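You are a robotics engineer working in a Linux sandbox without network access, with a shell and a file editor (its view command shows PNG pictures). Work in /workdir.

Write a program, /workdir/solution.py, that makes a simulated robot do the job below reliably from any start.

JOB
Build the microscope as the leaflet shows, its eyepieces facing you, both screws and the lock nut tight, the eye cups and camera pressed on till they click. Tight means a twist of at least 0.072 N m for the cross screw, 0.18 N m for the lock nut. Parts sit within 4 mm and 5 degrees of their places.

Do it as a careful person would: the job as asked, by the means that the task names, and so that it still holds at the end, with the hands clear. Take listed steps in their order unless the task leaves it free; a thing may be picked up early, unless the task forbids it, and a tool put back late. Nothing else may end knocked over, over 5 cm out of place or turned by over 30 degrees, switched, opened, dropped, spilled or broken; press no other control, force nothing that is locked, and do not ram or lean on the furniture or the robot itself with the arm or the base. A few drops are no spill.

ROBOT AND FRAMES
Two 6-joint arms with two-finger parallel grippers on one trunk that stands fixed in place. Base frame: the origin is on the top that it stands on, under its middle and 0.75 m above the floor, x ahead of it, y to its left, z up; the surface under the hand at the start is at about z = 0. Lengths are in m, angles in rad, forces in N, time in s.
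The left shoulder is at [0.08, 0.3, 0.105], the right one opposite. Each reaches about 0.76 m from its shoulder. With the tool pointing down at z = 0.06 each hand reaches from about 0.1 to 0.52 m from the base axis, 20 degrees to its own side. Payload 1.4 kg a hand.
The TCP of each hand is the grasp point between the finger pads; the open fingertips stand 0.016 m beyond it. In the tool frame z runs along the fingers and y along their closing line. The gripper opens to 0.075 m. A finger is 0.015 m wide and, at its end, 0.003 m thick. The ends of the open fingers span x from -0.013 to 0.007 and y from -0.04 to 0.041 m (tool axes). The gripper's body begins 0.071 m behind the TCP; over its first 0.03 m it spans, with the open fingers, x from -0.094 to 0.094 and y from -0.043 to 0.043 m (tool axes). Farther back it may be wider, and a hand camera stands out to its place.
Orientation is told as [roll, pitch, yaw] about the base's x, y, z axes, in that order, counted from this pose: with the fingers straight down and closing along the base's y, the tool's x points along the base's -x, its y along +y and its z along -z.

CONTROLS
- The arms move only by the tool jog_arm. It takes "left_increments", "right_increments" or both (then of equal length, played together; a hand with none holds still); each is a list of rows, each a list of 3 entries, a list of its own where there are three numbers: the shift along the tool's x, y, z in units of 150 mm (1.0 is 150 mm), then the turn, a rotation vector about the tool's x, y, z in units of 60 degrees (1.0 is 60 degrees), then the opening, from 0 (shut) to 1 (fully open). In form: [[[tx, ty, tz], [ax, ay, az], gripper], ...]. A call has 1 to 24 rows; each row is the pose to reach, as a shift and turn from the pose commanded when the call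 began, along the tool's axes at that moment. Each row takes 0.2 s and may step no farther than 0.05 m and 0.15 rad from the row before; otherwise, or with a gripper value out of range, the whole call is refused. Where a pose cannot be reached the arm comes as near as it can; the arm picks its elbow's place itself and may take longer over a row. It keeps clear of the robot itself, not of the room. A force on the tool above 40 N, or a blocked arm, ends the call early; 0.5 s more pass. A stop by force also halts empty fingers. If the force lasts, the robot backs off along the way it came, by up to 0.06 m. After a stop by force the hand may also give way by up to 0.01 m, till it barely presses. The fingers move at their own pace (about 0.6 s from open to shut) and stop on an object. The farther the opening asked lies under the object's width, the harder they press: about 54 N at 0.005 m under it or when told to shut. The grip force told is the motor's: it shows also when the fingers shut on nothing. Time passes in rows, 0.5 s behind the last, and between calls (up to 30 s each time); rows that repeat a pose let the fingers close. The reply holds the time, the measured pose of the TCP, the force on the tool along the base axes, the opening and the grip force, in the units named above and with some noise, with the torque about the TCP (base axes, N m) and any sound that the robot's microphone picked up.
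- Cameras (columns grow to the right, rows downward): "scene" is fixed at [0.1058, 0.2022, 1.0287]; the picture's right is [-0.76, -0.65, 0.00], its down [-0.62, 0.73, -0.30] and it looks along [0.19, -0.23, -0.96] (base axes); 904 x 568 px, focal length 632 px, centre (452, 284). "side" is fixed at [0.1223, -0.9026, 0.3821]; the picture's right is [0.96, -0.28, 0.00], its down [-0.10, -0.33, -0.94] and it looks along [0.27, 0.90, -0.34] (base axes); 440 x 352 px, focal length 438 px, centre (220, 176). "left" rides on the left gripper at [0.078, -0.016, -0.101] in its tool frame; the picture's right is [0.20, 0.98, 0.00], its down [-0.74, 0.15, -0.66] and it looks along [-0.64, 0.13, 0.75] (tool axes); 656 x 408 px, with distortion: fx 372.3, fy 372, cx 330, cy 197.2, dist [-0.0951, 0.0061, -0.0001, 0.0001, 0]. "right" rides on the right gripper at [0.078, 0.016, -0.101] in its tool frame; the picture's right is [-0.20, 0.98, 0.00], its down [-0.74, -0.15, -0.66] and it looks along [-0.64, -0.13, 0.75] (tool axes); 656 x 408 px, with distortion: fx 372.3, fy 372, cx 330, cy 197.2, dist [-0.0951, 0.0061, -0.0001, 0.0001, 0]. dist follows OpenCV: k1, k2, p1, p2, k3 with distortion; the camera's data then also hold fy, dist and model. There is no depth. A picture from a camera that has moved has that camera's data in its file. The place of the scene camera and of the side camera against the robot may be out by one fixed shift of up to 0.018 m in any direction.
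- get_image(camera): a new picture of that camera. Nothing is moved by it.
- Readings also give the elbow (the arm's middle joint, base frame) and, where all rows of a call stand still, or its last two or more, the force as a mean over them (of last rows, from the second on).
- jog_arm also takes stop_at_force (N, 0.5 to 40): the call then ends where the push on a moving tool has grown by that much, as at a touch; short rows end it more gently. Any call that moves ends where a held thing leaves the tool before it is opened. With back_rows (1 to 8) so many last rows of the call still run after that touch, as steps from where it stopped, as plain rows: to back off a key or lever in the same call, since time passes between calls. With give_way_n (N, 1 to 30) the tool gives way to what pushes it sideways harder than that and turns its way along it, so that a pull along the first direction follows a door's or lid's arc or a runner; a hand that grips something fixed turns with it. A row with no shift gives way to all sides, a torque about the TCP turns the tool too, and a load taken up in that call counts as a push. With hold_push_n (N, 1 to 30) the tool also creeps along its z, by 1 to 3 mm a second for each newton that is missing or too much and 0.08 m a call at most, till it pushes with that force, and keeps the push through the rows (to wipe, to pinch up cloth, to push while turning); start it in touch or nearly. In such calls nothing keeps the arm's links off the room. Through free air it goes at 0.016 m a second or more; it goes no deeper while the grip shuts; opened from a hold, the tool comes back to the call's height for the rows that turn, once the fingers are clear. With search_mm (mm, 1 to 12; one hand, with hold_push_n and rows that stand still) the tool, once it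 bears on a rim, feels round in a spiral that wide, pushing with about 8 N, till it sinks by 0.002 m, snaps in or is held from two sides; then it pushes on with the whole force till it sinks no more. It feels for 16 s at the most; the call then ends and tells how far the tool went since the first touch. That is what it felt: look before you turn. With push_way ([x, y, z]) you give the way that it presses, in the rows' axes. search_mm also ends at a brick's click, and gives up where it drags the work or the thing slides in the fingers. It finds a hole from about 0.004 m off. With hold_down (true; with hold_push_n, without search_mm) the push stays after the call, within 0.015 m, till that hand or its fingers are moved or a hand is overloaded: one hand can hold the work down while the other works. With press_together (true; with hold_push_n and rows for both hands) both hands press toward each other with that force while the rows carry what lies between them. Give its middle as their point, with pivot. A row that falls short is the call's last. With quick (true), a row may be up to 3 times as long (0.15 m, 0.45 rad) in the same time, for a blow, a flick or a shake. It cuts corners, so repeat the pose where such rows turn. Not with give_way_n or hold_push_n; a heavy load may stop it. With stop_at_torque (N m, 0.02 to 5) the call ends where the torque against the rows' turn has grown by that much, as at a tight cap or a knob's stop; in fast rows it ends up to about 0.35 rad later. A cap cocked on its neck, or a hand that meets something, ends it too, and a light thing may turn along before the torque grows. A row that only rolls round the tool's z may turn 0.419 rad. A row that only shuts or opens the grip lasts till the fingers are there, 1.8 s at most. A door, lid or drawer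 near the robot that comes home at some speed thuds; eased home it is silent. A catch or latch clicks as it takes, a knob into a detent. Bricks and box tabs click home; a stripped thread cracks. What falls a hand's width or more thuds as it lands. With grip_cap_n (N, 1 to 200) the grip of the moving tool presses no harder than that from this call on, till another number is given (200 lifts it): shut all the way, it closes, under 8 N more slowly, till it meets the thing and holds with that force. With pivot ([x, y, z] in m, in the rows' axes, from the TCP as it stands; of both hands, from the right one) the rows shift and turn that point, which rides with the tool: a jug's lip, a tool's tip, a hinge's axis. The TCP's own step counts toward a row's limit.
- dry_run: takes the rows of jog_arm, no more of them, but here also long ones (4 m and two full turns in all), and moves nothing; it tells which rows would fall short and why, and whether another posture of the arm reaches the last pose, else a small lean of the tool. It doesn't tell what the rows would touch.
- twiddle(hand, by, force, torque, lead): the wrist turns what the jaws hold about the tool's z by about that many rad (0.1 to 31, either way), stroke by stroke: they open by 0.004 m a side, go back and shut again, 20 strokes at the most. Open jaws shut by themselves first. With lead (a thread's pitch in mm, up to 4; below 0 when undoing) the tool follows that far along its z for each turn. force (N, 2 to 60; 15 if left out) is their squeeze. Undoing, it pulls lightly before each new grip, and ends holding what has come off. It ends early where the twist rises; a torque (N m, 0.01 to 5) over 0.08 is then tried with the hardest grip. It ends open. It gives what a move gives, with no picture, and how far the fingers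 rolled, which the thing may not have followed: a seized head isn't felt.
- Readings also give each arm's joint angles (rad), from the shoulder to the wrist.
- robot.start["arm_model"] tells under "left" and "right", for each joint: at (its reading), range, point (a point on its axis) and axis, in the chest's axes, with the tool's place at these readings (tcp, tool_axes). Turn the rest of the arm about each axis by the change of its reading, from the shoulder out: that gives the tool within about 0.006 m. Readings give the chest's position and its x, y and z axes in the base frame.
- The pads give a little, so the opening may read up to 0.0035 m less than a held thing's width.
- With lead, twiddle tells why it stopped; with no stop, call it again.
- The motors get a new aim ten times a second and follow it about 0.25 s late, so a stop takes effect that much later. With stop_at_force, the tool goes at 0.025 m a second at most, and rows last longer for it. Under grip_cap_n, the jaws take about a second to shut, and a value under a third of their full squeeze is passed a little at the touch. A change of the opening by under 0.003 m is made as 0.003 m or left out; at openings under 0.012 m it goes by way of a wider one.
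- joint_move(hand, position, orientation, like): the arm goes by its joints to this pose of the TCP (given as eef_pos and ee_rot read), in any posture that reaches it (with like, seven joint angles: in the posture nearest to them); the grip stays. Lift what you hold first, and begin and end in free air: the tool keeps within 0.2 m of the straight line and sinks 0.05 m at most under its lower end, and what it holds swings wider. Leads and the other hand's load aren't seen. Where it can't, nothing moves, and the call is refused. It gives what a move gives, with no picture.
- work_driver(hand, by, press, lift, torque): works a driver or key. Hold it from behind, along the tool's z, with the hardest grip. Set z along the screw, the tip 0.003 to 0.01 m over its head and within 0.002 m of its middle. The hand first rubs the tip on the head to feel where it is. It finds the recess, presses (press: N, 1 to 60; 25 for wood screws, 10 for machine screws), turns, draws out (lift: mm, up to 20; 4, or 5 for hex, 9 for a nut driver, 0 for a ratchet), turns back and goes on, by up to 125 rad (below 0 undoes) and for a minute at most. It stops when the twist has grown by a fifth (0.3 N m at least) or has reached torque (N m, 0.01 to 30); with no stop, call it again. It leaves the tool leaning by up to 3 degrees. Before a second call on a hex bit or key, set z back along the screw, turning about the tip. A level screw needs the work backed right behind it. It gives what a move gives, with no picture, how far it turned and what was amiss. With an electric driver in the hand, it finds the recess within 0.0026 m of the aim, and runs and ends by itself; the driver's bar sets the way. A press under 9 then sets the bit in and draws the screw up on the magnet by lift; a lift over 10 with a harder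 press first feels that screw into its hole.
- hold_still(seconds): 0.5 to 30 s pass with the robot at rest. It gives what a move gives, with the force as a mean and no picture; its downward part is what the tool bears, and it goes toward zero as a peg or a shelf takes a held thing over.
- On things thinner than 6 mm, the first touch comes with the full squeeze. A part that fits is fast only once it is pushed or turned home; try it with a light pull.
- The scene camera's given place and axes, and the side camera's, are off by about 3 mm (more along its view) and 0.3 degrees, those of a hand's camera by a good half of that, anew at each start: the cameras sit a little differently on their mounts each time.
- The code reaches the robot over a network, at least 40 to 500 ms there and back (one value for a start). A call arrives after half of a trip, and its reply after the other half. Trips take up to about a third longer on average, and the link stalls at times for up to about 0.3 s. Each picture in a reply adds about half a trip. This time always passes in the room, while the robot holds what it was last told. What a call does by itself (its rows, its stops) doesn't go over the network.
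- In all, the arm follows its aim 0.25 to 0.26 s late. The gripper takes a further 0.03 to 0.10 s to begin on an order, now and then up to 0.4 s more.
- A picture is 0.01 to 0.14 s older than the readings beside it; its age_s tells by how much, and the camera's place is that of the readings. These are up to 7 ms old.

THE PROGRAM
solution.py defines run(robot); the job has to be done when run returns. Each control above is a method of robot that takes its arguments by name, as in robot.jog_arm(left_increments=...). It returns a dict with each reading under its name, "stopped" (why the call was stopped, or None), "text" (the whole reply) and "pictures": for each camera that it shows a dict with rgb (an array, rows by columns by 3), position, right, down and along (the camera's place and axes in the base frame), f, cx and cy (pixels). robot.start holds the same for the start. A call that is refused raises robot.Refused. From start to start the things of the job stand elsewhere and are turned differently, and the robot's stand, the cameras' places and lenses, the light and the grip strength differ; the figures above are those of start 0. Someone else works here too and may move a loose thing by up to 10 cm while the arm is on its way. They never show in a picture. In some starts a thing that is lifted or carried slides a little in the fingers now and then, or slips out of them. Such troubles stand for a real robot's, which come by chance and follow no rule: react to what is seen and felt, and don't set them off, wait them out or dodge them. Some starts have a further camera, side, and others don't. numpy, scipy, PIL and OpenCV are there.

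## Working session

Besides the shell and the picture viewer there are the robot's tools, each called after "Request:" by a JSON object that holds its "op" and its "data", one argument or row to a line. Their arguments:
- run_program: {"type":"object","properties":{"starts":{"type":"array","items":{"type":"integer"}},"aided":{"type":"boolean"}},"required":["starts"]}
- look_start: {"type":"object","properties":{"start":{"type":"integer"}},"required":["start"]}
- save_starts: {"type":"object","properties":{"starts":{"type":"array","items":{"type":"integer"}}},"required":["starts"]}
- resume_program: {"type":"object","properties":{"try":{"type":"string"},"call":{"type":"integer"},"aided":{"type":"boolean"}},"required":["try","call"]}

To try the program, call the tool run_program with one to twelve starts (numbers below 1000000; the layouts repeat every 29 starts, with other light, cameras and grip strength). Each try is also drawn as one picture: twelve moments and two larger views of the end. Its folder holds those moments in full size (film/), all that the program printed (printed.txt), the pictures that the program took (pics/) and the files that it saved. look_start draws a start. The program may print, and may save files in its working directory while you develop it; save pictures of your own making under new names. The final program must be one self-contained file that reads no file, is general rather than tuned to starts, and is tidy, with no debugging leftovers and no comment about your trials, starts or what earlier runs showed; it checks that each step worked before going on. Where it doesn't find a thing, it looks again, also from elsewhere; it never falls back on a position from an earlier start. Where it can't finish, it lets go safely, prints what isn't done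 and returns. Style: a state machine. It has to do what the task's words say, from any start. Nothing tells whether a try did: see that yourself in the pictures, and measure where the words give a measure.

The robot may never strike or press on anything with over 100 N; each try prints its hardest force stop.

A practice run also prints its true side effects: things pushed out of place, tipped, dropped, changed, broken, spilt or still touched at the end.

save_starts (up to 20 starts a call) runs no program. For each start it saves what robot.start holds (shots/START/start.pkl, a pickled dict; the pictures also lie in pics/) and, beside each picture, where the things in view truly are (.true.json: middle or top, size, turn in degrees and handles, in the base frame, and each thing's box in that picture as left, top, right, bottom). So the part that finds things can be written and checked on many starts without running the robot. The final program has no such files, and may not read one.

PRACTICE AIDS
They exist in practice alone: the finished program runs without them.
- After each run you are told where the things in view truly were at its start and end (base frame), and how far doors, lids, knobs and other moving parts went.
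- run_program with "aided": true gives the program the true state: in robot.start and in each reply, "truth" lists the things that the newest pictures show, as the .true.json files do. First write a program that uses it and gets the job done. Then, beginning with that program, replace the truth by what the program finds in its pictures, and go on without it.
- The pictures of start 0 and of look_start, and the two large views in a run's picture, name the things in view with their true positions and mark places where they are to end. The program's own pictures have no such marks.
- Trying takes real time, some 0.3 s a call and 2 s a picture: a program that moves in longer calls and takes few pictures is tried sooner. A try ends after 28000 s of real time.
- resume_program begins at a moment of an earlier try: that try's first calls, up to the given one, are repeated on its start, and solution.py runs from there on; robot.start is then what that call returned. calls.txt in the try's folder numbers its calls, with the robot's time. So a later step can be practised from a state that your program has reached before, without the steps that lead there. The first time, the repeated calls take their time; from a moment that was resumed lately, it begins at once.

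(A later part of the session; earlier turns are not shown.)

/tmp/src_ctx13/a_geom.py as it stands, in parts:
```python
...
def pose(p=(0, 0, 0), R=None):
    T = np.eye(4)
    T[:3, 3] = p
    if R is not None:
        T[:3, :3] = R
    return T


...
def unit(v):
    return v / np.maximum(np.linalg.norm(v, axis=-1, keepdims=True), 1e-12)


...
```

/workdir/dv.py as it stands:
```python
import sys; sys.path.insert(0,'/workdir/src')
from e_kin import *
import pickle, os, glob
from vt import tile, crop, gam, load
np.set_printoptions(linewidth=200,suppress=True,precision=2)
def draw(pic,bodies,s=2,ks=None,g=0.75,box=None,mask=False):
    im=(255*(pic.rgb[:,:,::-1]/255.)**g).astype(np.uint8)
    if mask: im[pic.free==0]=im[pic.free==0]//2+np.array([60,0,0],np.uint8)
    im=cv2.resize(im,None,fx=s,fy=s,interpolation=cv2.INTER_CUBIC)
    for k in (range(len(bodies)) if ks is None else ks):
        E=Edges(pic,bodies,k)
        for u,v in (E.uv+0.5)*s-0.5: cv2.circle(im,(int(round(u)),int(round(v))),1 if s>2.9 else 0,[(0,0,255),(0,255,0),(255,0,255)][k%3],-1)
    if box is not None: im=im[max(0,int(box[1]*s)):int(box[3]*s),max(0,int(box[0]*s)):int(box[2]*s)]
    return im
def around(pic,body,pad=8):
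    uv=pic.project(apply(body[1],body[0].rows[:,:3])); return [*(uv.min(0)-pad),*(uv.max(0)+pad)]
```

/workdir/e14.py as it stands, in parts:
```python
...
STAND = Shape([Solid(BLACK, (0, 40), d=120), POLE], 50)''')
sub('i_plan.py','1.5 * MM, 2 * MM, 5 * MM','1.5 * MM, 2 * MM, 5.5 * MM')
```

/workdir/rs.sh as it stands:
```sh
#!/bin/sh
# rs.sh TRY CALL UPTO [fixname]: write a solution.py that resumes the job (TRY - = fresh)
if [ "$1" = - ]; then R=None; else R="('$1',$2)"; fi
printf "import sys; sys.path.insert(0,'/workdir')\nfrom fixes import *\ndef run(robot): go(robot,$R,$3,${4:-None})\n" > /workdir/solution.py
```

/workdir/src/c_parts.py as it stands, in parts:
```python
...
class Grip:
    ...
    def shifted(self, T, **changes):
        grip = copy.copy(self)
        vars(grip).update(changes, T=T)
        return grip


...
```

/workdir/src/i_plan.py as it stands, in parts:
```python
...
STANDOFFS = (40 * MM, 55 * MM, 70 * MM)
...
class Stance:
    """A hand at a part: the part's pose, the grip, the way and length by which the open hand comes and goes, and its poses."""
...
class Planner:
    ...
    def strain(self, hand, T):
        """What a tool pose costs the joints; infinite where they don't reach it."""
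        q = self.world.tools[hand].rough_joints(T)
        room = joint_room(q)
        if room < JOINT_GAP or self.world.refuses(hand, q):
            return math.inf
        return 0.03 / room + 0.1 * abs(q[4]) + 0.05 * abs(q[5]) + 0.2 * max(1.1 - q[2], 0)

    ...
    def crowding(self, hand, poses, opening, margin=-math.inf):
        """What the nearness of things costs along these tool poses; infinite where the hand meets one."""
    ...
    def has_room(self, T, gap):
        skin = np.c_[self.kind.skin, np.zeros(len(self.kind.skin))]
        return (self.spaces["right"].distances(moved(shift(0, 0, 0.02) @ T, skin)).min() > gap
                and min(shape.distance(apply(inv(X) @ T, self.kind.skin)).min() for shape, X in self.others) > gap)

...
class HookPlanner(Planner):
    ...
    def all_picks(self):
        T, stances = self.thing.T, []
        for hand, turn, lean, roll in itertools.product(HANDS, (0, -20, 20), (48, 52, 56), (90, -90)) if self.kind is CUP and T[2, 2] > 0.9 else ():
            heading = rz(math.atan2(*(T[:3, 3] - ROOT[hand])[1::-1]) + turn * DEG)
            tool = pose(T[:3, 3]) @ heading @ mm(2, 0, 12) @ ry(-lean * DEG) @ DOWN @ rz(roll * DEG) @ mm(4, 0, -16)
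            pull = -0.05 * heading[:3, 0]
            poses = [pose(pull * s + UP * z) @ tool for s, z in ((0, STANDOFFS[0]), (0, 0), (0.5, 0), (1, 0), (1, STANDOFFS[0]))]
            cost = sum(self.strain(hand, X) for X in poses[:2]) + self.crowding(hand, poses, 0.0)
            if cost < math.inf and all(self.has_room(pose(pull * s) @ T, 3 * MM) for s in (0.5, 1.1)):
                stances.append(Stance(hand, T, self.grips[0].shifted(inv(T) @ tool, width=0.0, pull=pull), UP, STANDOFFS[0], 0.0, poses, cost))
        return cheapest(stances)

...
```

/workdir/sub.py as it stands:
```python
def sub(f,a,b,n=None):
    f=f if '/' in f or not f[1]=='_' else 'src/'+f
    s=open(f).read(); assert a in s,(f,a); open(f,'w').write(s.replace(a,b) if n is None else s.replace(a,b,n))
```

```bash
cd /workdir; cat src/k_hands.py
```

```text
from j_arm import *
# ---------------------------------------------------------------------------------------------
# Looking, picking and putting.

POSTURES = [rz(heading * DEG) @ ry(-lean * DEG) @ DOWN @ rz(roll * DEG)
            for heading in range(0, 360, 20) for lean in (0, 15, 30, 45) for roll in (0, 45, -45, 90, -90, 135, -135, 180)
            if lean or not roll]
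LOOKOUTS = np.array([(0.5, 0.3), (0.2, 0.3), (0.18, 0.1), (0.45, 0.1), (0.47, -0.12), (0.17, -0.1), (0.18, -0.29), (0.48, -0.3)])


class Hands:
    def __init__(self, robot):
        self.robot, self.world = robot, World(robot.start)
        self.arms = {hand: Arm(robot, self.world, hand) for hand in HANDS}

    def look(self, camera, steady=None):
        reply = self.robot.get_image(camera=camera)
        data = reply["pictures"][camera]
        self.world.listen(reply)
        if camera in self.arms:
            self.arms[camera].read_picture(data)
        view = self.world.follow(self.world.view(data, camera), steady)
        for thing in self.world.built():
            if thing.spins and view.lacks(thing):
                self.world.seek(view, thing, [thing.local @ rz(a * DEG) for a in (-6, 6, -14, 14, -24, 24, -36, 36)], thing.spin())
        return view

    def look_at_load(self, arm, steady=False):
        """Looks at the held thing, which may have slid or swung between the pads."""
        thing, spot = arm.held, arm.grasp.spot
        view, size = self.look(arm.hand, thing if steady else None), min(thing.shape.radius, 0.035)
        if view.quality.get(thing, 1.0) < (SEEN if steady else 0.55) and thing.kind is not SCREW:
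            down, A = -arm.tool.T[2, :3] * (1, 0, 1), adjoint(inv(thing.local) @ pose(spot))
            poses = [pose(down * drop * size) @ about(spot, ry(angle * DEG)) @ thing.local
                     for drop in (0, 0.25, 0.5) for angle in (0, -12, 12, -24, 24)]
            self.world.seek(view, thing, poses, A @ spread(np.array([0.12 * size, 0.5 * MM, 0.12 * size]), np.array([3, 5, 3])) @ A.T)
        return view

    def park(self, hand):
        arm = self.arms[hand]
        if np.abs(arm.tool.q - PARK[hand]).max() > 0.1:
            arm.travel(PARK[hand], FULL, self.world.unknown_height())

    def park_both(self):
        for hand in sorted(HANDS, key=lambda hand: -norm(self.arms[hand].tool.q - PARK[hand])):
            self.park(hand)

    def use(self, hand):
        self.park(OTHER[hand])
        return self.arms[hand]

    def viewpoint(self, hand, point, distances, wish, floor=0.0):
        """Joints at which the hand's camera looks at a point. wish gives a cost for the line of sight."""
        tool, options = self.world.tools[hand], []
        space = Space(self.world, hand, self.world.obstacles(), True, floor)
        ray = MOUNT[hand][:3, :3] @ unit(np.array([0, -0.18, 1]))
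        for k, distance in enumerate(distances):
            for R in POSTURES:
                T = pose(point) @ R @ pose(-MOUNT[hand][:3, 3] - ray * distance)
                q = tool.rough_joints(T) if T[2, 3] > floor + 0.03 else None
                if joint_room(q) > 0.1 and not self.world.refuses(hand, q):
                    options.append((wish(R[:3, :3] @ ray) + 0.15 * norm(q - tool.q) + 0.2 * k, len(options), q))
        return next((q for _, _, q in sorted(options)[:150] if min(space.gaps(q, FULL)) > 0.02), None)

    def inspect(self, point, wish, hand="right", distances=(0.17, 0.21, 0.26)):
        """Looks at a point from near by with a hand's camera."""
        q = self.viewpoint(hand, point, distances, wish)
        if q is not None:
            self.use(hand).travel(q, FULL)
        return self.look(hand)

    def search(self, camera, fallen=False):
        search = Search(self.world, self.look(camera))
        search.run(fallen)
        return search.strangers

    def search_at(self, point, distance, slant=(0, 0), fallen=False):
        """Searches round a point of the table with a hand's camera. Gives the places of what it can't name."""
        floor, sight = self.world.unknown_height(), unit(np.r_[slant, -1.0])
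        for hand in HANDS if point[1] < 0.08 else HANDS[::-1]:
            q = self.viewpoint(hand, np.r_[point[:2], 0], distance + np.arange(4) * 0.05, lambda ray: angle_between(ray, sight), floor)
            if q is not None:
                self.use(hand).travel(q, FULL, floor)
                return self.search(hand, fallen)
        return []

    def survey(self):
        """Looks over the whole table."""
        for camera in ("scene", *HANDS):
            search = Search(self.world, self.world.follow(self.world.view(self.robot.start["pictures"][camera], camera)))
            search.run()
        for hand, arm in self.arms.items():
            arm.play(joint_rows(hand, arm.tool.q, arm.tool.q - (0, 0.4, 0, 0, 0, 0)))
            self.park(hand)
        self.search("scene")
        self.find([self.world.base], np.array([0.35, -0.3]))
        self.look_round()

    def look_round(self):
        for point in self.lookouts():
            self.search_at(point, 0.3)
        self.find(self.world.things[:-3], self.world.base.T[:2, 3])

    def lookouts(self):
        base = self.world.base
        return np.clip(LOOKOUTS + (0, base.T[1, 3] if base.known else -0.25), -0.75, 0.6)

    def find(self, things, near):
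        """Searches round a place, then wherever something unnamed lies, from new sides till the things are found."""
        for distance, slant in ((0.26, (0, 0)), (0.2, (0.5, -0.4)), (0.24, (0.3, 0.7))):
            if all(thing.known for thing in things):
                return
            strangers, seen = self.search_at(near, distance, slant, True), [near]
            if not all(thing.known for thing in things):
                self.park_both()
                strangers += self.search("scene", True) + [thing.T[:3, 3] for thing in self.world.doubtful()]
            while not all(thing.known for thing in things):
                places = [(norm(p[:2] - near) + cost, p[:2]) for group, cost in ((strangers, 0), (self.lookouts(), 0.3)) for p in group
                          if min(norm(p[:2] - other) for other in seen) > 0.07 and -0.02 < p[0] < 0.7 and self.world.may_hold(p)]
                if not places:
                    break
                seen.append(min(places, key=lambda place: place[0])[1])
                strangers += self.search_at(seen[-1], distance, slant, True)

    def forget(self, thing):
        """Takes a thing to be somewhere on the table near where it was. A hand that had it opens."""
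        arm = next((arm for arm in self.arms.values() if arm.held is thing), None)
        thing.attach(None)
        self.world.doubt_in(thing)
        if arm:
            arm.tool.load = 0.0
            arm.grip(min(arm.holding + 7 * MM, FULL))

    def examine(self, thing, step, skipped=0):
        """Looks at a fitted part till it has been seen well, first from where the hand is unless that is skipped. Tells how well.

        The height of a shallow part shows only from the side."""
        middle, carrier, best = apply(thing.T, thing.shape.centre), thing.parent, 0.0
        hand = max(HANDS, key=lambda hand: norm(self.arms[hand].tool.q - PARK[hand]))
        for other in (thing, carrier):
            other.loosen(other.spin() / 4)
        wishes = (None, lambda ray: abs(ray[2] + (0.7 if step.spins else 0.3)), lambda ray: abs(ray[2] + 0.8) + abs(ray[1] - 0.4),
                  lambda ray: abs(ray[2] + 0.5) + abs(ray[1] + 0.6))
        for k, wish in list(enumerate(wishes))[skipped:]:
            view = self.inspect(middle, wish) if wish else self.look(hand)
            if k and carrier.spins and not view.shows(thing) and not view.shows(carrier):
                self.world.seek(view, carrier, [carrier.local @ rz(angle * DEG) for angle in range(0, 360, 10)], carrier.spin())
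            if k and not view.shows(thing):
                poses = [step.seat @ shift(0, 0, z) @ rz(angle * DEG) for z in np.arange(0, step.depth + 5 * MM, 8 * MM)
                         for angle in (range(0, 360 // thing.kind.folds, 12) if step.spins else (0,))]
                self.world.seek(view, thing, poses, thing.nudged())
            best = max(best, view.quality.get(thing, 0.0))
            note("result", view.quality.get(thing), view.amount.get(thing), step.offset(thing), np.sqrt(np.diag(thing.doubt(thing.parent))))
            if view.shows(thing) and (k or step.depth > 5 * MM):
                break
        if best < (0.55 if self.world.thudded else 0.42):
            raise Lost(thing)
        return best

    def finds_in_seat(self, thing, step, carrier):
        """Whether a part that was lost over its seat has dropped into it."""
        step.place(thing, carrier)
        with contextlib.suppress(Lost):
            if self.examine(thing, step, 1) > 0.6:
                return True
        self.forget(thing)
        return False

    def vouches(self, view, thing):
        """Whether a near view shows a thing where it is believed to be. A screw is easily mistaken, so it is checked anew."""
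        if thing.kind is SCREW and thing.loose and thing in view.quality:
            search = Search(self.world, view)
            if search.maps is not None:
                search.review(thing)
        return thing.known and view.shows(thing)

    def pick(self, thing, stance):
        arm = self.seize(thing, stance)
        arm.tool.load = thing.kind.mass
        if thing.T[2, 3] < 0.01:
            self.world.table.vacate(thing)
        arm.glide([pose(thing.rise) @ arm.tool.T], 5 * MM)

    def draw_in(self, thing, stance):
        """Draws a ring toward the arm with the shut fingertips."""
        arm, pull = self.reach_for(thing, stance), stance.grip.pull
        T = shift(0, 0, -1.5 * MM) @ arm.tool.T
        arm.glide([T, pose(pull) @ T], 3 * MM)
        thing.put(pose(0.9 * pull) @ thing.T, 6 * MM, 0.1)
        self.withdraw(arm, stance)
        self.inspect(apply(thing.T, thing.shape.centre), lambda ray: 2 * ray[2], arm.hand)

    def reach_for(self, thing, stance):
        """Brings the fingers to a thing. One that the coming hand sees badly is first checked from above."""
        arm, grip, middle = self.use(stance.hand), stance.grip.T, apply(stance.T, thing.shape.centre)
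        thing.relabel(min((thing.T @ turn for turn in thing.kind.turns), key=lambda T: norm(T - stance.T)))

        def goal(back):
            return pose(stance.way * back) @ thing.T @ grip

        def check_place():
            if np.linalg.norm(apply(thing.T, thing.kind.skin) - apply(stance.T, thing.kind.skin), axis=1).max() > 8 * MM:
                raise Trouble("the %s has moved" % thing.kind.name)

        def seen(checked):
            view = self.look(arm.hand, thing if checked else None)
            found = view.quality.get(thing, 1.0) > 0.2 if checked else self.vouches(view, thing)
            check_place()
            return found

        def reach(back, tolerance):
            arm.settle(goal(back), tolerance)
            if norm((goal(back) - arm.tool.T)[:3, 3]) > tolerance + 3 * MM:
                self.world.refused.append((arm.hand, arm.joints_for(goal(0))))
                arm.glide([goal(stance.standoff)])
                raise Trouble("the hand does not come to the %s" % thing.kind.name)

        grazing = unit((goal(0) @ MOUNT[arm.hand])[:3, 3] - middle)[2] < 0.45
        for checked in (True,) if grazing else (False, True):
            if checked and not self.vouches(self.inspect(middle, lambda ray: 2 * ray[2], arm.hand), thing):
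                raise Lost(thing)
            check_place()
            arm.travel(arm.joints_for(goal(stance.standoff)), stance.opening)
            if seen(checked):
                break
            if checked or not thing.known:
                raise Lost(thing)
        reach(stance.standoff, 2 * MM)
        arm.glide([goal(14 * MM)])
        seen(True)
        reach(14 * MM, 1 * MM)
        arm.glide([goal(0)], 5 * MM)
        reach(0, 0.7 * MM)
        return arm

    def seize(self, thing, stance):
        arm = self.reach_for(thing, stance)
        width = arm.grip(stance.grip.squash and stance.grip.width - stance.grip.squash, 200)
        note("grip", thing.kind.name, width, twist(inv(thing.T @ stance.grip.T) @ arm.tool.T))
        if abs(width - stance.grip.width + 1.3 * MM) > min(3.5 * MM, 0.16 * stance.grip.width):
            arm.grip(stance.opening)
            self.withdraw(arm, stance)
            raise Lost(thing)
        self.clasp(arm, thing, stance.grip)
        return arm

    def clasp(self, arm, thing, grip):
        """Takes in that the closing fingers have centred the thing and squared it to themselves."""
        thing.attach(arm.tool)
        thing.local, grip = thing.local @ grip.T @ inv(grip.held.T), grip.held
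        A = adjoint(inv(thing.local))
        thing.loosen(A @ spread(np.array([0.3, 3, 0.3]) * MM, np.array([2, 0.5, 2])) @ A.T)
        axes = np.eye(6)[[1, 3, 5]]
        arm.tool.measure(thing, axes @ twist(thing.local @ grip.T), np.diag([0.3 * MM, 0.5 * DEG, 0.5 * DEG]) ** 2, axes)
        arm.grasp, arm.holding = grip, arm.tool.width

    def release(self, arm, stance, parent):
        thing = arm.held
        thing.attach(parent)
        arm.tool.load = 0.0
        arm.grip(stance.opening)
        return thing

    def withdraw(self, arm, stance):
        T = arm.tool.T
        arm.glide([pose(stance.way * 8 * MM) @ T], 4 * MM)
        arm.glide([pose(stance.way * stance.standoff) @ T])

    def put(self, stance):
        """Sets the held thing down on the table."""
        arm = self.arms[stance.hand]
        thing = arm.held

        def goal(height):
            return pose(UP * height) @ stance.T @ inv(thing.local)

        arm.travel(arm.joints_for(goal(HOVER)))
        self.look_at_load(arm)
        note("load", thing.kind.name, twist(thing.local @ stance.grip.T))
        arm.settle(goal(HOVER), 2 * MM)
        arm.glide([goal(4 * MM), goal(-1.5 * MM)], 4 * MM)
        note("put", thing.kind.name, twist(inv(stance.T) @ thing.T))
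        miss = apply(thing.T - stance.T, thing.shape.centre)
        if miss[2] > 4 * MM or norm(miss[:2]) > 12 * MM:
            self.world.table.shun(apply(stance.T, thing.shape.centre))
            arm.glide([pose(UP * HOVER) @ arm.tool.T], 5 * MM)
            raise Trouble("the %s does not come down on the table" % thing.kind.name)
        self.release(arm, stance, None)
        thing.put(shift(*(thing.T - stance.T)[:2, 3], 0) @ stance.T, 1.5 * MM, 2 if thing.kind.folds else 0.1)
        self.withdraw(arm, stance)
        self.look(arm.hand)

    def put_away(self, arm, pick):
        """Sets the held thing down, as it now lies in the fingers, on a free spot near where it came from."""
        hold = copy.copy(pick)
        hold.grip = arm.grasp.shifted(inv(arm.held.local))
        for method, stance in ((Planner, hold), (TightPlanner, hold), (TightPlanner, pick)):
            planner = method(self.world, arm.held)
            errand = planner.transfer([stance], planner.spots(pick.T[:3, 3]))
            if errand:
                return self.put(errand.goal)
        if pick.T[2, 3] > 0.01:
            raise Stuck("there is no place to put the %s down" % arm.held.kind.name)
        return self.put(pick)

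    def lower_and_open(self):
        """The last resort: a held thing is lowered till it rests on something, and let go."""
        for arm in self.arms.values():
            if arm.held:
                drop = apply(arm.held.T, arm.held.kind.skin)[:, 2].min()
                arm.glide([shift(0, 0, -drop) @ arm.tool.T], 5 * MM, stop_at_force=10)
                self.forget(arm.held)
```

```bash
cd /workdir; cat src/o_job.py; cat t82.py
```

```text
from n_base import *
# ---------------------------------------------------------------------------------------------
# The job, as a state machine. Each state is a method that gives the next one.

SHADING_STEP, HEAD_STEP = (next(step for step in STEPS if step.kind is kind) for kind in (LAMP, HEAD))


class Job:
    MOST_TROUBLES, MOST_ERRANDS, MOST_TRIES = 12, 25, 4

    def __init__(self, robot):
        self.robot, self.hands = robot, Hands(robot)
        self.world = self.hands.world
        self.built, self.tries, self.undone = {"base": self.world.base}, collections.Counter(), []
        self.errand = self.trouble = None
        self.troubles = self.errands = 0
        self.state = self.survey

    @property
    def step(self):
        return next((step for step in STEPS if step.name not in self.built), None)

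    @property
    def carrier(self):
        return self.built[self.step.carrier]

    @property
    def parts(self):
        """The things that may serve for the step in hand."""
        return [thing for thing in self.world.things if thing.kind is self.step.kind and thing not in self.built.values()]

    @property
    def fitted(self):
        """The part that has been put in its place but not yet accepted."""
        return next((thing for thing in self.parts if thing.known and thing.parent is self.carrier), None)

    @property
    def askew(self):
        """The first step whose part may have spun out of line."""
        for step in STEPS:
            thing = self.built.get(step.name)
            if step.spins and thing and self.tries["straightening", step.name] < self.MOST_TRIES:
                if abs(step.offset(thing)[5]) + math.sqrt(thing.doubt(thing.parent)[5, 5]) > 3 * DEG:
                    return step
        return None

    def run(self):
        while self.state:
            try:
                self.state = self.state()
            except (Trouble, self.robot.Refused) as trouble:
                note("TROUBLE", trouble)
                self.trouble, self.troubles = trouble, self.troubles + getattr(trouble, "weight", 1)
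                self.state = self.recover if self.troubles < self.MOST_TROUBLES else self.give_up
            checkpoint(self)

    def survey(self):
        self.hands.survey()
        return self.plan

    def plan(self):
        world, step = self.world, self.step
        self.need([world.base])
        if step is FACING_STEP and not self.fitted and world.askance() and self.errands < self.MOST_ERRANDS:
            return self.face
        if self.askew:
            return self.straighten
        if step is None:
            return self.finish
        if self.fitted:
            return self.check
        return self.stage if step.kind in (COLUMN, LONG, BARREL) else self.fetch

    def stage(self):
        """Before the microscope grows, brings in the parts that would be out of reach in their turn."""
        for thing in self.world.movable():
            if thing not in self.parts and self.tries["staging", thing] < self.MOST_TRIES and not stays_in_reach(self.world, thing):
                self.errand = rescue(self.world, thing)
                self.tries["staging", thing] += 1 if self.errand else self.MOST_TRIES
                note("errand staging", thing.kind.name, self.errand and (self.errand.thing.kind.name, desc(self.errand.pick), desc(self.errand.goal), self.errand.goal.T[:2, 3]))
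                if self.errand:
                    return self.take
        return self.fetch

    def fetch(self):
        self.need(self.parts)
        errand = self.step.thread and self.errands < 4 and Turning(self.hands, self.step, self.carrier, self.parts[0]).clearing()
        return self.start(errand or Fetching(self.world, self.step, self.carrier).errand(self.errands < 3))

    def need(self, things):
        if not any(thing.known for thing in things):
            self.hands.find(things[:1], things[0].T[:2, 3])
            if not things[0].known:
                raise Stuck("no %s is found" % things[0].kind.name)

    def start(self, errand):
        self.errand, self.errands = errand, self.errands + 1
        if errand is None or self.errands > self.MOST_ERRANDS:
            raise Stuck("there is no way to get at the %s" % self.step.name)
        note("errand", self.step.name, errand.thing.kind.name, errand.fits, desc(errand.pick), desc(errand.goal), errand.goal.T[:2, 3])
        return self.take

    def face(self):
        """Turns the base to face the robot, once the parts round it are cleared away."""
        facing = Facing(self.hands, self.built["column"])
        errand = facing.clearing()
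        if errand:
            return self.start(errand)
        self.errands += 1
        facing.stroke()
        if not self.world.askance():
            self.errands = self.troubles = 0
        return self.plan

    def take(self):
        if self.errand.pick.grip.pull is not None:
            self.hands.draw_in(self.errand.thing, self.errand.pick)
            return self.plan
        self.hands.pick(self.errand.thing, self.errand.pick)
        return self.fit if self.errand.fits else self.set_down

    def set_down(self):
        self.hands.put(self.errand.goal)
        return self.plan

    def fit(self):
        fitting = Fitting(self.hands, self.step, self.carrier, self.errand.goal)
        fitting.insert()
        fitting.let_go()
        self.trouble = None
        return self.check

    def check(self):
        """Looks whether the part sits in its place. One that doesn't is taken off and fitted anew."""
        step, thing = self.step, self.fitted
        self.hands.examine(thing, step)
        if self.askew:
            return self.straighten
        if not step.is_home(thing):
            thing.loosen(loosely(thing.shape, 1 * MM, np.array([2, 2, 0.1])))
            self.hands.examine(thing, step, 2)
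        if not step.is_home(thing):
            thing.rise = (self.carrier.T @ step.seat)[:3, 2] * (max(step.depth - step.offset(thing)[2], 0) + HOVER)
            thing.attach(None)
            raise Trouble("the %s is not home" % step.name)
        if step.clicks and not self.world.clicked:
            return self.press
        return self.turn if step.thread else self.accept

    def press(self):
        step, thing = self.step, self.fitted
        self.tries["pressing", step.name] += 1
        if self.tries["pressing", step.name] > self.MOST_TRIES:
            self.undone.append("the click of the " + step.name)
            return self.accept
        Pressing(self.hands, step, thing).run()
        HEAD_STEP.seat_in_belief(self.carrier)
        thing.loosen(spread(0.7 * MM, 0.1))
        return self.check

    def turn(self):
        Turning(self.hands, self.step, self.carrier, self.fitted).run(self.trouble is not None)
        return self.accept

    def accept(self):
        step, thing = self.step, self.fitted
        step.seat_in_belief(thing)
        self.built[step.name], self.trouble, self.troubles, self.errands = thing, None, 0, 0
        self.world.refused.clear()
        self.world.thudded = False
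        self.tries.clear()
        for other in self.built.values() if self.step is SHADING_STEP else ():
            other.loosen(other.spin())
        return self.plan

    def straighten(self):
        step = self.askew
        thing = self.built[step.name]
        self.tries["straightening", step.name] += 1
        self.hands.examine(thing, step, 1)
        stance = abs(step.offset(thing)[5]) > 2 * DEG and turning_stance(self.world, thing, -step.offset(thing)[5])
        note("straighten", step.name, step.offset(thing), stance and desc(stance))
        if stance:
            self.hands.seize(thing, stance)
            fitting = Fitting(self.hands, step, self.built[step.carrier], stance)
            fitting.straighten()
            fitting.let_go()
            self.hands.examine(thing, step, 1)
            step.seat_in_belief(thing)
        return self.plan

    def recover(self):
        if isinstance(self.trouble, Lost):
            self.seek(self.trouble.thing)
        elif isinstance(self.trouble, Stuck):
            self.world.refused.clear()
            self.doubt_parts()
            self.hands.look_round()
        self.empty_hands()
        return self.plan

    def doubt_parts(self):
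        """Looks from near by whether the parts for the step in hand lie where they are believed to."""
        for thing in self.parts if self.step else ():
            if thing.known and thing.loose:
                view = self.hands.inspect(apply(thing.T, thing.shape.centre), lambda ray: 2 * ray[2], "right" if thing.T[1, 3] < 0.08 else "left")
                if not self.hands.vouches(view, thing):
                    self.world.doubt_in(thing)

    def seek(self, thing):
        if thing not in self.built.values() or len(self.built) == 1:
            over_seat = thing.parent and thing in self.parts and norm((inv(self.carrier.T @ self.step.seat) @ thing.T)[:2, 3]) < 0.02
            self.hands.forget(thing)
            if not (over_seat and self.hands.finds_in_seat(thing, self.step, self.carrier)):
                self.hands.find([thing], thing.T[:2, 3])

    def empty_hands(self):
        """Puts a held part back where it came from; a built one is let go where it is."""
        for arm in self.hands.arms.values():
            step = next((step for step in STEPS if arm.held and self.built.get(step.name) is arm.held), None)
            if step:
                arm.held.attach(self.built[step.carrier])
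                arm.grip(min(arm.tool.width + 7 * MM, FULL))
            elif arm.held:
                self.hands.put_away(arm, self.errand.pick)

    def give_up(self):
        for action in (self.empty_hands, self.hands.lower_and_open, self.hands.park_both):
            with contextlib.suppress(Trouble, self.robot.Refused):
                action()
        print("Stopped because %s." % self.trouble)
        return self.report

    def finish(self):
        self.hands.park_both()
        return self.report

    def report(self):
        for step in STEPS:
            if step.name not in self.built:
                self.undone.append("the " + step.name)
            elif step.spins and abs(step.offset(self.built[step.name])[5]) > 5 * DEG:
                self.undone.append("the heading of the " + step.name)
        print("Not done: %s." % ", ".join(self.undone) if self.undone else "The microscope is built.")


def run(robot):
    Job(robot).run()


def checkpoint(job):
    pass
from dev import *
job=restore('runs/063_start46/ck/74.pkl'); w=job.world
t=max((t for t in w.movable() if t.kind is CUP),key=lambda t:norm(t.T[:2,3]-ROOT['right'][:2]))
P=HookPlanner(w,t,w.movable()); T=t.T; hand='right'; out=[]; print(T[:3,3].round(4),w.things[-2].T[:3,3].round(4))
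for turn,lean,roll,ahead in itertools.product(range(-10,36,5),range(40,72,4),range(-135,136,15),(-4,2)):
    heading = rz(math.atan2(*(T[:3, 3] - ROOT[hand])[1::-1]) + turn * DEG)
    tool = pose(T[:3, 3]) @ heading @ mm(ahead, 0, 12) @ ry(-lean * DEG) @ DOWN @ rz(roll * DEG) @ mm(0, 0, -16)
    pull = -0.04 * heading[:3, 0]
    poses = [pose(pull * s + UP * z) @ tool for s, z in ((0.3, .02), (0, 0), (.5, 0),(1,0))]
    sp=P.spaces[hand]; o=[]
    for X in poses:
        q=sp.tool.rough_joints(X); o.append((-1,-1) if joint_room(q)<0.04 else sp.gaps(q,0,T=X)[:2])
    o=np.array(o); 
    if o.min()>-1:
        b=moved(inv(T)@tool,hand_balls(hand,0)); out.append((o.min(),turn,lean,roll,ahead,(o*1e3).round().astype(int).tolist(),'ring %.1f'%((t.shape.distance(b[:,:3])-b[:,3]).min()*1e3)))
for o in sorted(out,key=lambda o:-o[0])[:10]: print(*o[1:])
```

```bash
cd /workdir; python3 - <<'E'
from sub import sub
sub('i_plan.py','''        for hand, turn, lean, roll in itertools.product(HANDS, (0, -20, 20), (48, 52, 56), (90, -90)) if self.kind is CUP and T[2, 2] > 0.9 else ():
            heading = rz(math.atan2(*(T[:3, 3] - ROOT[hand])[1::-1]) + turn * DEG)
            tool = pose(T[:3, 3]) @ heading @ mm(2, 0, 12) @ ry(-lean * DEG) @ DOWN @ rz(roll * DEG) @ mm(4, 0, -16)
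            pull = -0.05 * heading[:3, 0]
            poses = [pose(pull * s + UP * z) @ tool for s, z in ((0, STANDOFFS[0]), (0, 0), (0.5, 0), (1, 0), (1, STANDOFFS[0]))]
            cost = sum(self.strain(hand, X) for X in poses[:2]) + self.crowding(hand, poses, 0.0)
            if cost < math.inf and all(self.has_room(pose(pull * s) @ T, 3 * MM) for s in (0.5, 1.1)):
                stances.append(Stance(hand, T, self.grips[0].shifted(inv(T) @ tool, width=0.0, pull=pull), UP, STANDOFFS[0], 0.0, poses, cost))
''','''        postures = itertools.product(HANDS, (0, -20, 20), (52, 56, 60), (90, -90, 75, -75))
        for hand, turn, lean, roll in postures if self.kind is CUP and T[2, 2] > 0.9 else ():
            heading = rz(math.atan2(*(T[:3, 3] - ROOT[hand])[1::-1]) + turn * DEG)
            tool = pose(T[:3, 3]) @ heading @ mm(-2, 0, 12) @ ry(-lean * DEG) @ DOWN @ rz(roll * DEG) @ mm(0, 0, -16)
            pull, way = -0.04 * heading[:3, 0], unit(UP - 0.6 * heading[:3, 0])
            poses = [pose(pull * s + way * back) @ tool for s, back in ((0, 0.03), (0, 0), (0.5, 0), (1, 0), (1, 0.03))]
            cost = sum(self.strain(hand, X) for X in poses[:2]) + self.crowding(hand, poses, 0.0)
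            if cost < math.inf and all(self.has_room(pose(pull * s) @ T, 3 * MM) for s in (0.5, 1.1)):
                stances.append(Stance(hand, T, self.grips[0].shifted(inv(T) @ tool, width=0.0, pull=pull), way, 0.03, 0.0, poses, cost))
''')
E
time python3 t50.py 63_46 2>&1 | tail -8 | cut -c1-300
```

```text
     errand staging eye cup ('binocular head', 'r c2.9 l39 w28 h-49 z45', 'r c2.9 l39 w28 h-79 z45', array([ 0.08, -0.77]))
     errand staging eye cup None
     errand staging eye cup ('eye cup', 'r c0.5 l45 w34 h-55 z21', 'r c0.6 l45 w34 h-55 z21', array([ 0.29, -0.68]))
     errand staging camera ('camera', 'r c1.8 l61 w40 h-25 z47', 'r c1.0 l61 w40 h-0 z47', array([ 0.18, -0.51]))
     errand staging eye cup ('eye cup', 'r c1.2 l0 w0 h-19 z20', 'r c1.2 l0 w0 h-19 z20', array([ 0.61, -0.75]))
     errand staging eye cup ('eye cup', 'r c0.7 l0 w0 h-20 z21', 'r c0.7 l0 w0 h-20 z21', array([ 0.58, -0.74]))
     errand staging eye cup ('eye cup', 'r c0.5 l0 w0 h-21 z22', 'r c0.5 l0 w0 h-21 z22', array([ 0.55, -0.73]))
     errand staging eye cup ('eye cup', 'r c0.6 l45 w34 h-40 z21', 'r c1.3 l45 w34 h-55 z21', array([ 0.3 , -0.61]))
real	0m44.738s
user	0m44.787s
sys	0m0.046s
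```

```bash
cd /workdir; cat src/j_arm.py src/h_space.py
```

```text
from i_plan import *
# ---------------------------------------------------------------------------------------------
# Moving an arm. Goals are true poses of the tool; what is sent is in terms of its readings.

FULL = 75 * MM


class Trouble(Exception):
    """Something has not gone as planned."""

    weight = 1


class Stuck(Trouble):
    """No way to go on is found among the things as they are believed to stand."""

    weight = 4


class Lost(Trouble):
    """A thing is not where it was believed to be."""

    def __init__(self, thing):
        super().__init__("the %s is not in its place" % thing.kind.name)
        self.thing = thing


class Arm:
    def __init__(self, robot, world, hand):
        self.robot, self.world, self.hand, self.tool = robot, world, hand, world.tools[hand]
        self.aim = self.told = told_pose(robot.start, hand)
        self.opening, self.cap, self.reply, self.holding = FULL, 200, robot.start, 0.0
        self.lead, self.camera_offsets, self.grasp = np.zeros(6), [], None
        self.read_picture(robot.start["pictures"][hand])

    def read_picture(self, data):
        """A picture's camera data are a newer reading of the pose, with a small fixed offset."""
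        T = camera_pose(data) @ inv(MOUNT[self.hand])
        self.camera_offsets.append(T[:3, 3] - told_pose(self.reply, self.hand)[:3, 3])
        self.told = pose(-np.median(self.camera_offsets, 0)) @ T
        self.tool.read(self.told)

    @property
    def held(self):
        return next((thing for thing in self.world.known() if thing.parent is self.tool), None)

    @property
    def force(self):
        return np.array(self.reply[self.hand + "_wrist_force"])

    def play(self, goals, **options):
        """Sends poses as rows, and tells whether all of them were played."""
        poses = [self.aim]
        for T in goals:
            x = twist(inv(poses[-1]) @ T)
            n = int(max(norm(x[:3]) / 0.045, norm(x[3:]) / 0.14)) + 1
            poses += [poses[-1] @ nudge(x * (i + 1) / n) for i in range(n)]
        for k in range(1, len(poses), 20):
            steps = [twist(inv(self.aim) @ T) for T in poses[k:k + 20]]
            rows = [[(x[:3] / 0.15).tolist(), (x[3:] / (60 * DEG)).tolist(), self.opening / FULL] for x in steps]
            self.reply = self.robot.jog_arm(**{self.hand + "_increments": rows}, **options)
            azimuths = np.array([wrist_azimuth(self.hand, T) for T in poses[k:k + 20]])
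            swings = [a for a in azimuths[-1] - azimuths if abs(a) > 0.6 * DEG]
            self.aim, self.told = poses[k:k + 20][-1], told_pose(self.reply, self.hand)
            self.tool.read(self.told, swings[-1] if swings else 0.0)
            self.tool.width = self.reply[self.hand + "_gripper_width"]
            self.world.listen(self.reply)
            if self.held and self.tool.width < self.holding - 4 * MM:
                self.aim = self.told
                raise Lost(self.held)
            if self.reply["stopped"] or "out of reach" in self.reply["text"] or "would meet" in self.reply["text"]:
                self.aim = self.told
                return False
        return True

    def joints_for(self, T):
        q = self.tool.joints_for(T)
        if joint_room(q) < -0.03:
            raise Trouble("the %s arm does not reach" % self.hand)
        return q

    def command(self, T, push=None):
        """The pose to ask for so that the tool truly comes to T, and there pushes with the fingertips if it is to."""
        q = self.joints_for(T)
        X = forward(self.hand, q if push is None else np.clip(q + self.tool.leading(q, FINGERTIP, push), JOINT_LOW, JOINT_HIGH))
        return pose(X[:3, 3] + self.lead[:3], rotation(self.lead[3:]) @ X[:3, :3])

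    def glide(self, goals, pace=0.01, **options):
        """Goes along straight lines through the goals, by pace metres a row."""
        poses = []
        for start, T in zip([self.tool.T] + goals, goals):
            x = twist(inv(start) @ T)
            n = int(max(norm(x[:3]) / pace, norm(x[3:]) / min(10 * pace, 0.12))) + 1
            poses += [self.command(between(start, T, (k + 1) / n)) for k in range(n)]
        return self.play(poses, **options)

    def settle(self, T, tolerance, point=(0, 0, 0), axis=UP):
        """Creeps to T till a point of the tool is within tolerance of its place there, and less nearly along an axis.

        Small shifts come out more exactly than turns do, so the tool is turned only where it has to be.
        Where something holds it up, it doesn't push on."""
        tries = []
        for _ in range(8):
            q, place = self.joints_for(T), apply(self.told, point)
            X = forward(self.hand, q)
            error, turn = apply(X, point) - place, rotvec(X[:3, :3] @ self.told[:3, :3].T)
            turn = 0.8 * turn * (norm(turn) > 0.5 * DEG + 5 * tolerance)
            if norm(error - 0.5 * axis * (axis @ error)) < tolerance and not turn.any() or norm(self.aim[:3, 3] - X[:3, 3]) > 0.025:
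                break
            tries.append((norm(error), self.aim))
            if len(tries) > 2 and 1 * MM < tries[-1][0] > 0.6 * tries[-3][0]:
                note("   held up", error * 1000)
                self.play([tries[-3][1]])
                break
            swing = wrist_azimuth(self.hand, pose(error) @ self.told) - self.tool.q[0]
            q[0] += (self.tool.slack + math.copysign(Tool.PLAY, swing)) * (abs(swing) > 0.04 * DEG)
            if not self.play([pose(apply(forward(self.hand, q), point) - place) @ about(place, nudge(np.r_[0, 0, 0, turn])) @ self.aim]):
                break
        self.keep_aim(T)

    def keep_aim(self, T):
        """Takes the present command as the one that brings the tool to T."""
        X = forward(self.hand, self.joints_for(T))
        self.lead = np.r_[self.aim[:3, 3] - X[:3, 3], rotvec(self.aim[:3, :3] @ X[:3, :3].T)]

    def travel(self, q, opening=None, floor=0.0):
        """Goes to these joint readings on a path that is clear of everything."""
        held = self.held
        space = Space(self.world, self.hand, self.world.obstacles(held), floor=floor)
        if held:
            path = space.path(self.tool.q, q, self.tool.width, apply(held.local, held.kind.skin))
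        else:
            self.opening = self.opening if opening is None else opening
            path = space.path(self.tool.q, q, max(self.opening, self.tool.width))
        if path is None:
            self.world.refused.append((self.hand, q))
            raise Trouble("the %s arm finds no free path" % self.hand)
        poses, start = [], inverse(self.hand, self.aim)
        for a, b in zip([self.tool.q if start is None else start] + path, path):
            poses += joint_rows(self.hand, a, b)
        self.lead = np.zeros(6)
        if not self.play(poses) and np.abs(self.tool.q - q).max() > 0.06:
            self.world.refused.append((self.hand, q))
            raise Trouble("the %s arm was stopped on its way" % self.hand)
        self.aim = between(self.aim, self.told, 0.25)

    def grip(self, opening, cap=None, then=(), **options):
        """Opens or shuts the fingers, then goes on through some poses. Gives the width."""
        self.opening = opening
        if cap is not None and cap != self.cap:
            self.cap = options["grip_cap_n"] = cap
        self.play([self.aim, *then], **options)
        return self.tool.width


def joint_rows(hand, a, b):
    """Tool poses along a line of joint angles, with a gentle start and end."""
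    frames = [forward(hand, a + (b - a) * s) for s in np.linspace(0, 1, 13)]
    steps = np.array([twist(inv(A) @ B) for A, B in zip(frames, frames[1:])])
    rows = 12 * max(np.linalg.norm(steps[:, :3], axis=1).max() / 0.04, np.linalg.norm(steps[:, 3:], axis=1).max() / 0.125)
    speeds = np.r_[0.25, 0.6, np.ones(max(math.ceil(rows - 1.7), 0)), 0.55, 0.22, 0.08] if rows > 0.35 else np.ones(1)
    return [forward(hand, a + (b - a) * s) for s in np.cumsum(speeds) / speeds.sum()]
from h_find import *
# ---------------------------------------------------------------------------------------------
# Keeping clear of things, and paths round them.

FAR, ROOMY = 0.03, 0.014
OPEN_HAND = {hand: hand_balls(hand, 75 * MM) for hand in HANDS}
PARK = {"right": np.array([-1.2, -0.3, 1.6, 1.0, 0, 0]), "left": np.array([1.2, -0.3, 1.6, 1.0, 0, 0])}


class Space:
    """What one arm has to keep clear of: the table up to a floor, these (shape, pose) pairs and the other arm.

    The robot keeps clear of itself in any case, so the room that it asks for may be reckoned with some lenience."""

    def __init__(self, world, hand, bodies, parked=False, floor=0.0, lenience=0.0):
        self.tool, other = world.tools[hand], world.tools[OTHER[hand]]
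        self.table, self.floor, self.rng, self.lenience = world.table, floor, world.rng, lenience
        frames = other.frames(PARK[other.hand] if parked else other.q)
        self.other = np.vstack([arm_balls(frames), [*apply(frames[5], (-0.02, 0, -0.07)), 0.11]])
        self.bodies = [(shape, inv(T)) for shape, T in [*bodies, *ROBOT]]
        self.centres = np.array([apply(inv(back), shape.centre) for shape, back in self.bodies])
        self.radii = np.array([shape.radius for shape, _ in self.bodies])

    def distances(self, balls, count=None):
        """How far each ball is from the first count bodies, up to FAR."""
        P, r = balls[:, :3], balls[:, 3]
        d = np.minimum(self.table.distances(P) - r, FAR)
        middle = (P.min(0) + P.max(0)) / 2
        reach = (np.linalg.norm(P - middle, axis=1) + r).max() + FAR
        for k in np.flatnonzero((np.linalg.norm(self.centres - middle, axis=1) < self.radii + reach)[:count]):
            shape, back = self.bodies[k]
            outside = np.maximum(np.abs(apply(back, P) - shape.centre) - (shape.high - shape.centre), 0)
            j = np.flatnonzero(np.sqrt((outside * outside).sum(1)) - r < d)
            if len(j):
                d[j] = np.minimum(d[j], shape.distance(apply(back, P[j])) - r[j])
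        for *centre, radius in self.other[np.linalg.norm(self.other[:, :3] - middle, axis=1) < self.other[:, 3] + reach]:
            d = np.minimum(d, np.linalg.norm(P - centre, axis=1) - r - radius - 0.01)
        return d

    def from_feet(self, q, place):
        """The robot keeps its hand out of a zone round each arm's foot. It goes by its readings and reckons with open fingers."""
        foot = ROOT["left" if place[1] > 0 else "right"] * (1, 1, 0)
        if norm(place - foot) > 0.32:
            return FAR
        balls = moved(forward(self.tool.hand, q), OPEN_HAND[self.tool.hand])
        return (FOOT_ZONE.distance(balls[:, :3] - foot) - balls[:, 3]).min()

    def gaps(self, q, opening, load=None, T=None):
        """The clearance of the fingers with their load, that of the rest of the arm, and the height over the floor."""
        frames = self.tool.frames(q)
        balls = hand_balls(self.tool.hand, opening)
        if load is not None:
            balls = np.vstack([np.c_[load, np.zeros(len(load))], balls])
        T = frames[5] if T is None else T
        balls = moved(T, balls)
        d, n = self.distances(balls), len(PALM[self.tool.hand])
        arm = arm_balls(frames)
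        hand = moved(frames[5], PALM[self.tool.hand][-7:])
        own = np.linalg.norm(hand[:, None, :3] - arm[:8, :3], axis=2) - hand[:, 3:] - arm[:8, 3] + 0.01
        stretch = frames[0][:3, 0] @ (frames[4][:3, 3] - frames[0][:3, 3]) - 0.04
        pole = (np.hypot(arm[2:, 0], arm[2:, 1]) - arm[2:, 3]).min() - POLE.outer[0]
        robot = min(own.min(), pole + self.lenience, self.from_feet(q, T[:3, 3])) + self.lenience
        body = min(d[-n:].min(), self.distances(arm[2:], -len(ROBOT)).min(), stretch, robot)
        return d[:-n].min(), body, (balls[:, 2] - balls[:, 3]).min() - self.floor

    def retreat(self, q, opening, load):
        """Joint steps along the shortest straight way out of a tight place. The tool tilts where a joint is at its end."""
        T, gaps = forward(self.tool.hand, q), np.array(self.gaps(q, opening, load))
        low, high, found = np.minimum(q, JOINT_LOW + 0.05), np.maximum(q, JOINT_HIGH - 0.05), []
        for way in (-T[:3, 2], unit(UP - T[:3, 2]), UP, unit(-T[:3, 2] * (1, 1, 0))) if gaps[:2].min() < ROOMY else ():
            steps = [q]
            while len(steps) < 15:
                p, X = steps[-1], pose(way * 0.012 * len(steps)) @ T
                for _ in range(3):
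                    J, error = joint_motions(self.tool.hand, p), twist(inv(forward(self.tool.hand, p)) @ X)
                    scale = np.array([1, 1, 1, 0.05, 0.05, 0.05])
                    step = np.linalg.lstsq(J * scale[:, None], error * scale, rcond=None)[0]
                    J[:, (p + step < low) | (p + step > high)] = 0
                    p = p + np.linalg.lstsq(J * scale[:, None], error * scale, rcond=None)[0]
                now = np.array(self.gaps(p, opening, load))
                if (now < np.minimum(gaps - 1.5 * MM, ROOMY)).any() or np.abs(p - steps[-1]).max() > 0.15 or joint_room(p) < 0:
                    break
                steps.append(p)
                if now[:2].min() > ROOMY:
                    found.append(steps[1:])
                    break
        return min(found, key=len, default=[])

    def path(self, start, goal, opening, load=None):
        """Joint waypoints from start to goal, or None."""
        direct = self.route(start, goal, opening, load, 0)
        if direct:
            return direct
        first, last = ([q] + self.retreat(q, opening, load) for q in (start, goal))
        middle = self.route(first[-1], last[-1], opening, load, 600)
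        return middle and first[1:] + middle + last[-2::-1]

    def route(self, start, goal, opening, load, attempts):
        """Grows random trees from both ends till they meet. The room asked for grows with the distance from the ends."""
        ends = np.array([start, goal])
        tight = np.array([self.gaps(q, opening, load) for q in ends]) - 0.5 * MM

        def free(q):
            away = np.abs(ends - q).max(1, keepdims=True)
            return (self.gaps(q, opening, load) >= np.minimum(tight + 0.04 * away, ROOMY).min(0)).all()

        def joined(a, b):
            n = int(np.abs(b - a) @ (0.5, 0.5, 0.4, 0.25, 0.2, 0.13) / 0.012) + 1
            return all(free(a + (b - a) * (k + 1) / n) for k in sorted(range(n), key=lambda k: -((k + 1) & -(k + 1))))

        if joined(start, goal):
            return [goal]
        rng, trees = self.rng, ([(start, None)], [(goal, None)])
        for attempt in range(attempts):
            side = attempt % 2
            here, there = (tree[rng.integers(len(tree))][0] for tree in (trees[side], trees[1 - side]))
            aim = here + (there - here) * rng.uniform(0, 0.7)
            aim = aim + rng.normal((0, -0.15, -0.1, -0.1, 0, 0), 0.08 + attempt / 400)
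            aim, tips = np.clip(aim, JOINT_LOW + 0.08, JOINT_HIGH - 0.08), []
            for tree in (trees[side], trees[1 - side]):
                node = min(tree, key=lambda node: norm(node[0] - aim))
                if not joined(node[0], aim):
                    break
                tips.append((aim, node))
                tree.append(tips[-1])
            if len(tips) == 2:
                first, second = (chain(tip) for tip in tips[::1 - 2 * side])
                points = first[::-1] + second[1:]
                kept = [0]
                while kept[-1] < len(points) - 1:
                    i = kept[-1]
                    kept.append(next(j for j in range(len(points) - 1, i, -1) if j == i + 1 or joined(points[i], points[j])))
                return [points[i] for i in kept[1:]]
        return None


def chain(node):
    return [node[0]] + (chain(node[1]) if node[1] else [])
```

```bash
cd /workdir; ./rs.sh - 0 99; cat solution.py; cat dev.py; df -h /workdir | tail -1
```

```text
import sys; sys.path.insert(0,'/workdir')
from fixes import *
def run(robot): go(robot,None,99,None)
# dev harness: call counting, checkpoints, overlays, truth
import sys,os,pickle,json,time,io
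sys.path[:0]=['/workdir','/workdir/src']
import importlib
MODS=sorted(f[:-3] for f in os.listdir('/workdir/src') if f.endswith('.py'))
top=importlib.import_module(MODS[-1]); globals().update({k:v for k,v in vars(top).items() if not k.startswith('__')})
import dv
from t6 import KN,truth_pose,things_of,LEAF,desc
import resource
def fmt(x):
    if isinstance(x,np.ndarray):
        if x.shape==(6,): return '[%s|%s]'%(' '.join('%.1f'%(v*1e3) for v in x[:3]),' '.join('%.1f'%(v/DEG) for v in x[3:]))
        return '['+' '.join('%.3g'%v for v in x.ravel())+']'
    return '%.4g'%x if isinstance(x,float) else str(x)
class Rob:
    def __init__(s,robot): s.r,s.n,s.start,s.Refused,s.t,s.truth=robot,0,robot.start,robot.Refused,0,None; s.log=open('log.txt','w')
    def __getattr__(s,k):
        def f(**kw):
            s.n+=1; r=getattr(s.r,k)(**kw); s.t=r.get('time_s',s.t)
            if 'truth' in r: s.truth=things_of(r['truth'])
            ex=[l for l in r.get('text','').split('\n') if not l.startswith(('time_s','left_','right_','chest','stops so far')) and 'joints allow' not in l and (k!='get_image' or 'heard' in l or 'snap' in l)]
            if ex: s.note('   !',' / '.join(ex)[:400])
            return r
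        return f
    def note(s,*a): print(s.n,*map(fmt,a),file=s.log,flush=True)
R=[None]
def _note(*a): R[0].note(*a) if R[0] else print(*map(fmt,a))
for m in MODS:
    if hasattr(sys.modules[m],'note'): sys.modules[m].note=_note; sys.modules[m].desc=desc
note=_note
NAMED={}
for k,v in list(globals().items()):
    if isinstance(v,Kind):
        NAMED[k]=v; NAMED[k+'.s']=v.shape
        for i,g in enumerate(v.grips): NAMED[f'{k}.g{i}']=g
for i,st in enumerate(STEPS): NAMED[f'st{i}']=st
IDS={id(v):k for k,v in NAMED.items()}
class Pk(pickle.Pickler):
    def persistent_id(s,o): return 'robot' if isinstance(o,Rob) else 'blanks' if type(o) is dict and isinstance(o.get('right'),Picture) else IDS.get(id(o))
class Up(pickle.Unpickler):
    def persistent_load(s,k): return R[0] if k=='robot' else World.blanks if k=='blanks' else NAMED[k]
World.blanks={h:Picture(pickle.load(open('/workdir/shots/1/start.pkl','rb'))['pictures'][h]) for h in HANDS}
def save(obj,tag):
    os.makedirs('ck',exist_ok=True); Pk(open(f'ck/{R[0].n}.pkl','wb')).dump(obj); note('== checkpoint',tag,'t=%.0f cpu=%.0f'%(R[0].t,time.process_time()))
def restore(path):
    if R[0] is not None: R[0].n=int(os.path.basename(path)[:-4])
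    return Up(open(path,'rb')).load()
import zlib
_view,_follow=World.view,World.follow
def view(w,data,name):
    if R[0] is not None:
        f=io.BytesIO(); d=dict(data); d['rgb']=cv2.imencode('.png',np.asarray(d['rgb']))[1]; Pk(f).dump((w,d,name)); os.makedirs('o',exist_ok=True)
        open(f'o/{R[0].n or name}.z','wb').write(zlib.compress(f.getvalue(),1))
    return _view(w,data,name)
def brief(v): return ' '.join(f'{t.kind.name.split()[-1][:5]}:{v.amount[t]:.0f}/{q:.2f}' for t,q in v.quality.items())
def follow(w,v,*a,**k):
    _follow(w,v,*a,**k)
    if R[0] is not None: note('  look',brief(v))
    return v
World.view,World.follow=view,follow
def rundir(r):
    import glob; r=str(r); return glob.glob(f'/workdir/runs/{int(r.split("_")[0]):03d}_start{r.split("_")[1] if "_" in r else "*"}')[0]
def replay(r,n):
    while str(n).isdigit() and int(n)>0 and not os.path.exists(f'{rundir(r)}/o/{n}.z'): n=int(n)-1
    w,d,name=Up(io.BytesIO(zlib.decompress(open(f'{rundir(r)}/o/{n}.z','rb').read()))).load(); d['rgb']=cv2.imdecode(d['rgb'],1)
    return w,d,name
def start(robot):
    R[0]=Rob(robot); return R[0]
def from_truth(w,truth):
    for t in truth:
        k=KN.get(t['name'])
        if k is None: continue
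        T=truth_pose(t,k)
        if any(x.kind is k and norm(apply(x.T,k.shape.centre)-apply(T,k.shape.centre))<0.012 for x in w.known()): continue
        x=next((x for x in w.things if x.kind is k and not x.known),None)
        if x: x.put(T,1.5*MM,1.5 if k.folds or k is SCREW else .1)
import o_job,traceback
o_job.desc=desc
UPTO=[99]
def _ck(job):
    job.trouble=job.__dict__.get('trouble')
    save(job,'%s next=%s'%(job.step and job.step.name,job.state and job.state.__name__))
    if len(job.built)-1>=UPTO[0] or R[0].n>3000: job.state=None
o_job.checkpoint=_ck
def go(robot,resume=None,upto=99,fix=None):
    rob=start(robot); UPTO[0]=upto
    try:
        job=restore(f'/workdir/runs/{resume[0]}/ck/{resume[1]}.pkl') if resume else Job(rob)
        if fix: job=fix(job,rob) or job
        job.run()
    except Exception: note(traceback.format_exc())
Lost.__reduce__=lambda s:(Lost,(s.thing,))
Arm.holding=0.0
World.clicked=False
Thing.rise=UP*HOVER
Thing.play=np.zeros((6,6))
Tool.slack=0.0
World.refused=[]
World.rng=np.random.default_rng(0)
if os.getcwd()=='/workdir' and os.path.exists('v/a.png'): os.remove('v/a.png')
class RR: Refused=KeyError
World.thudded=False
Grip.squared=None
Grip.pull=None
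/dev/vda        252G   20G   62G  24% /
```

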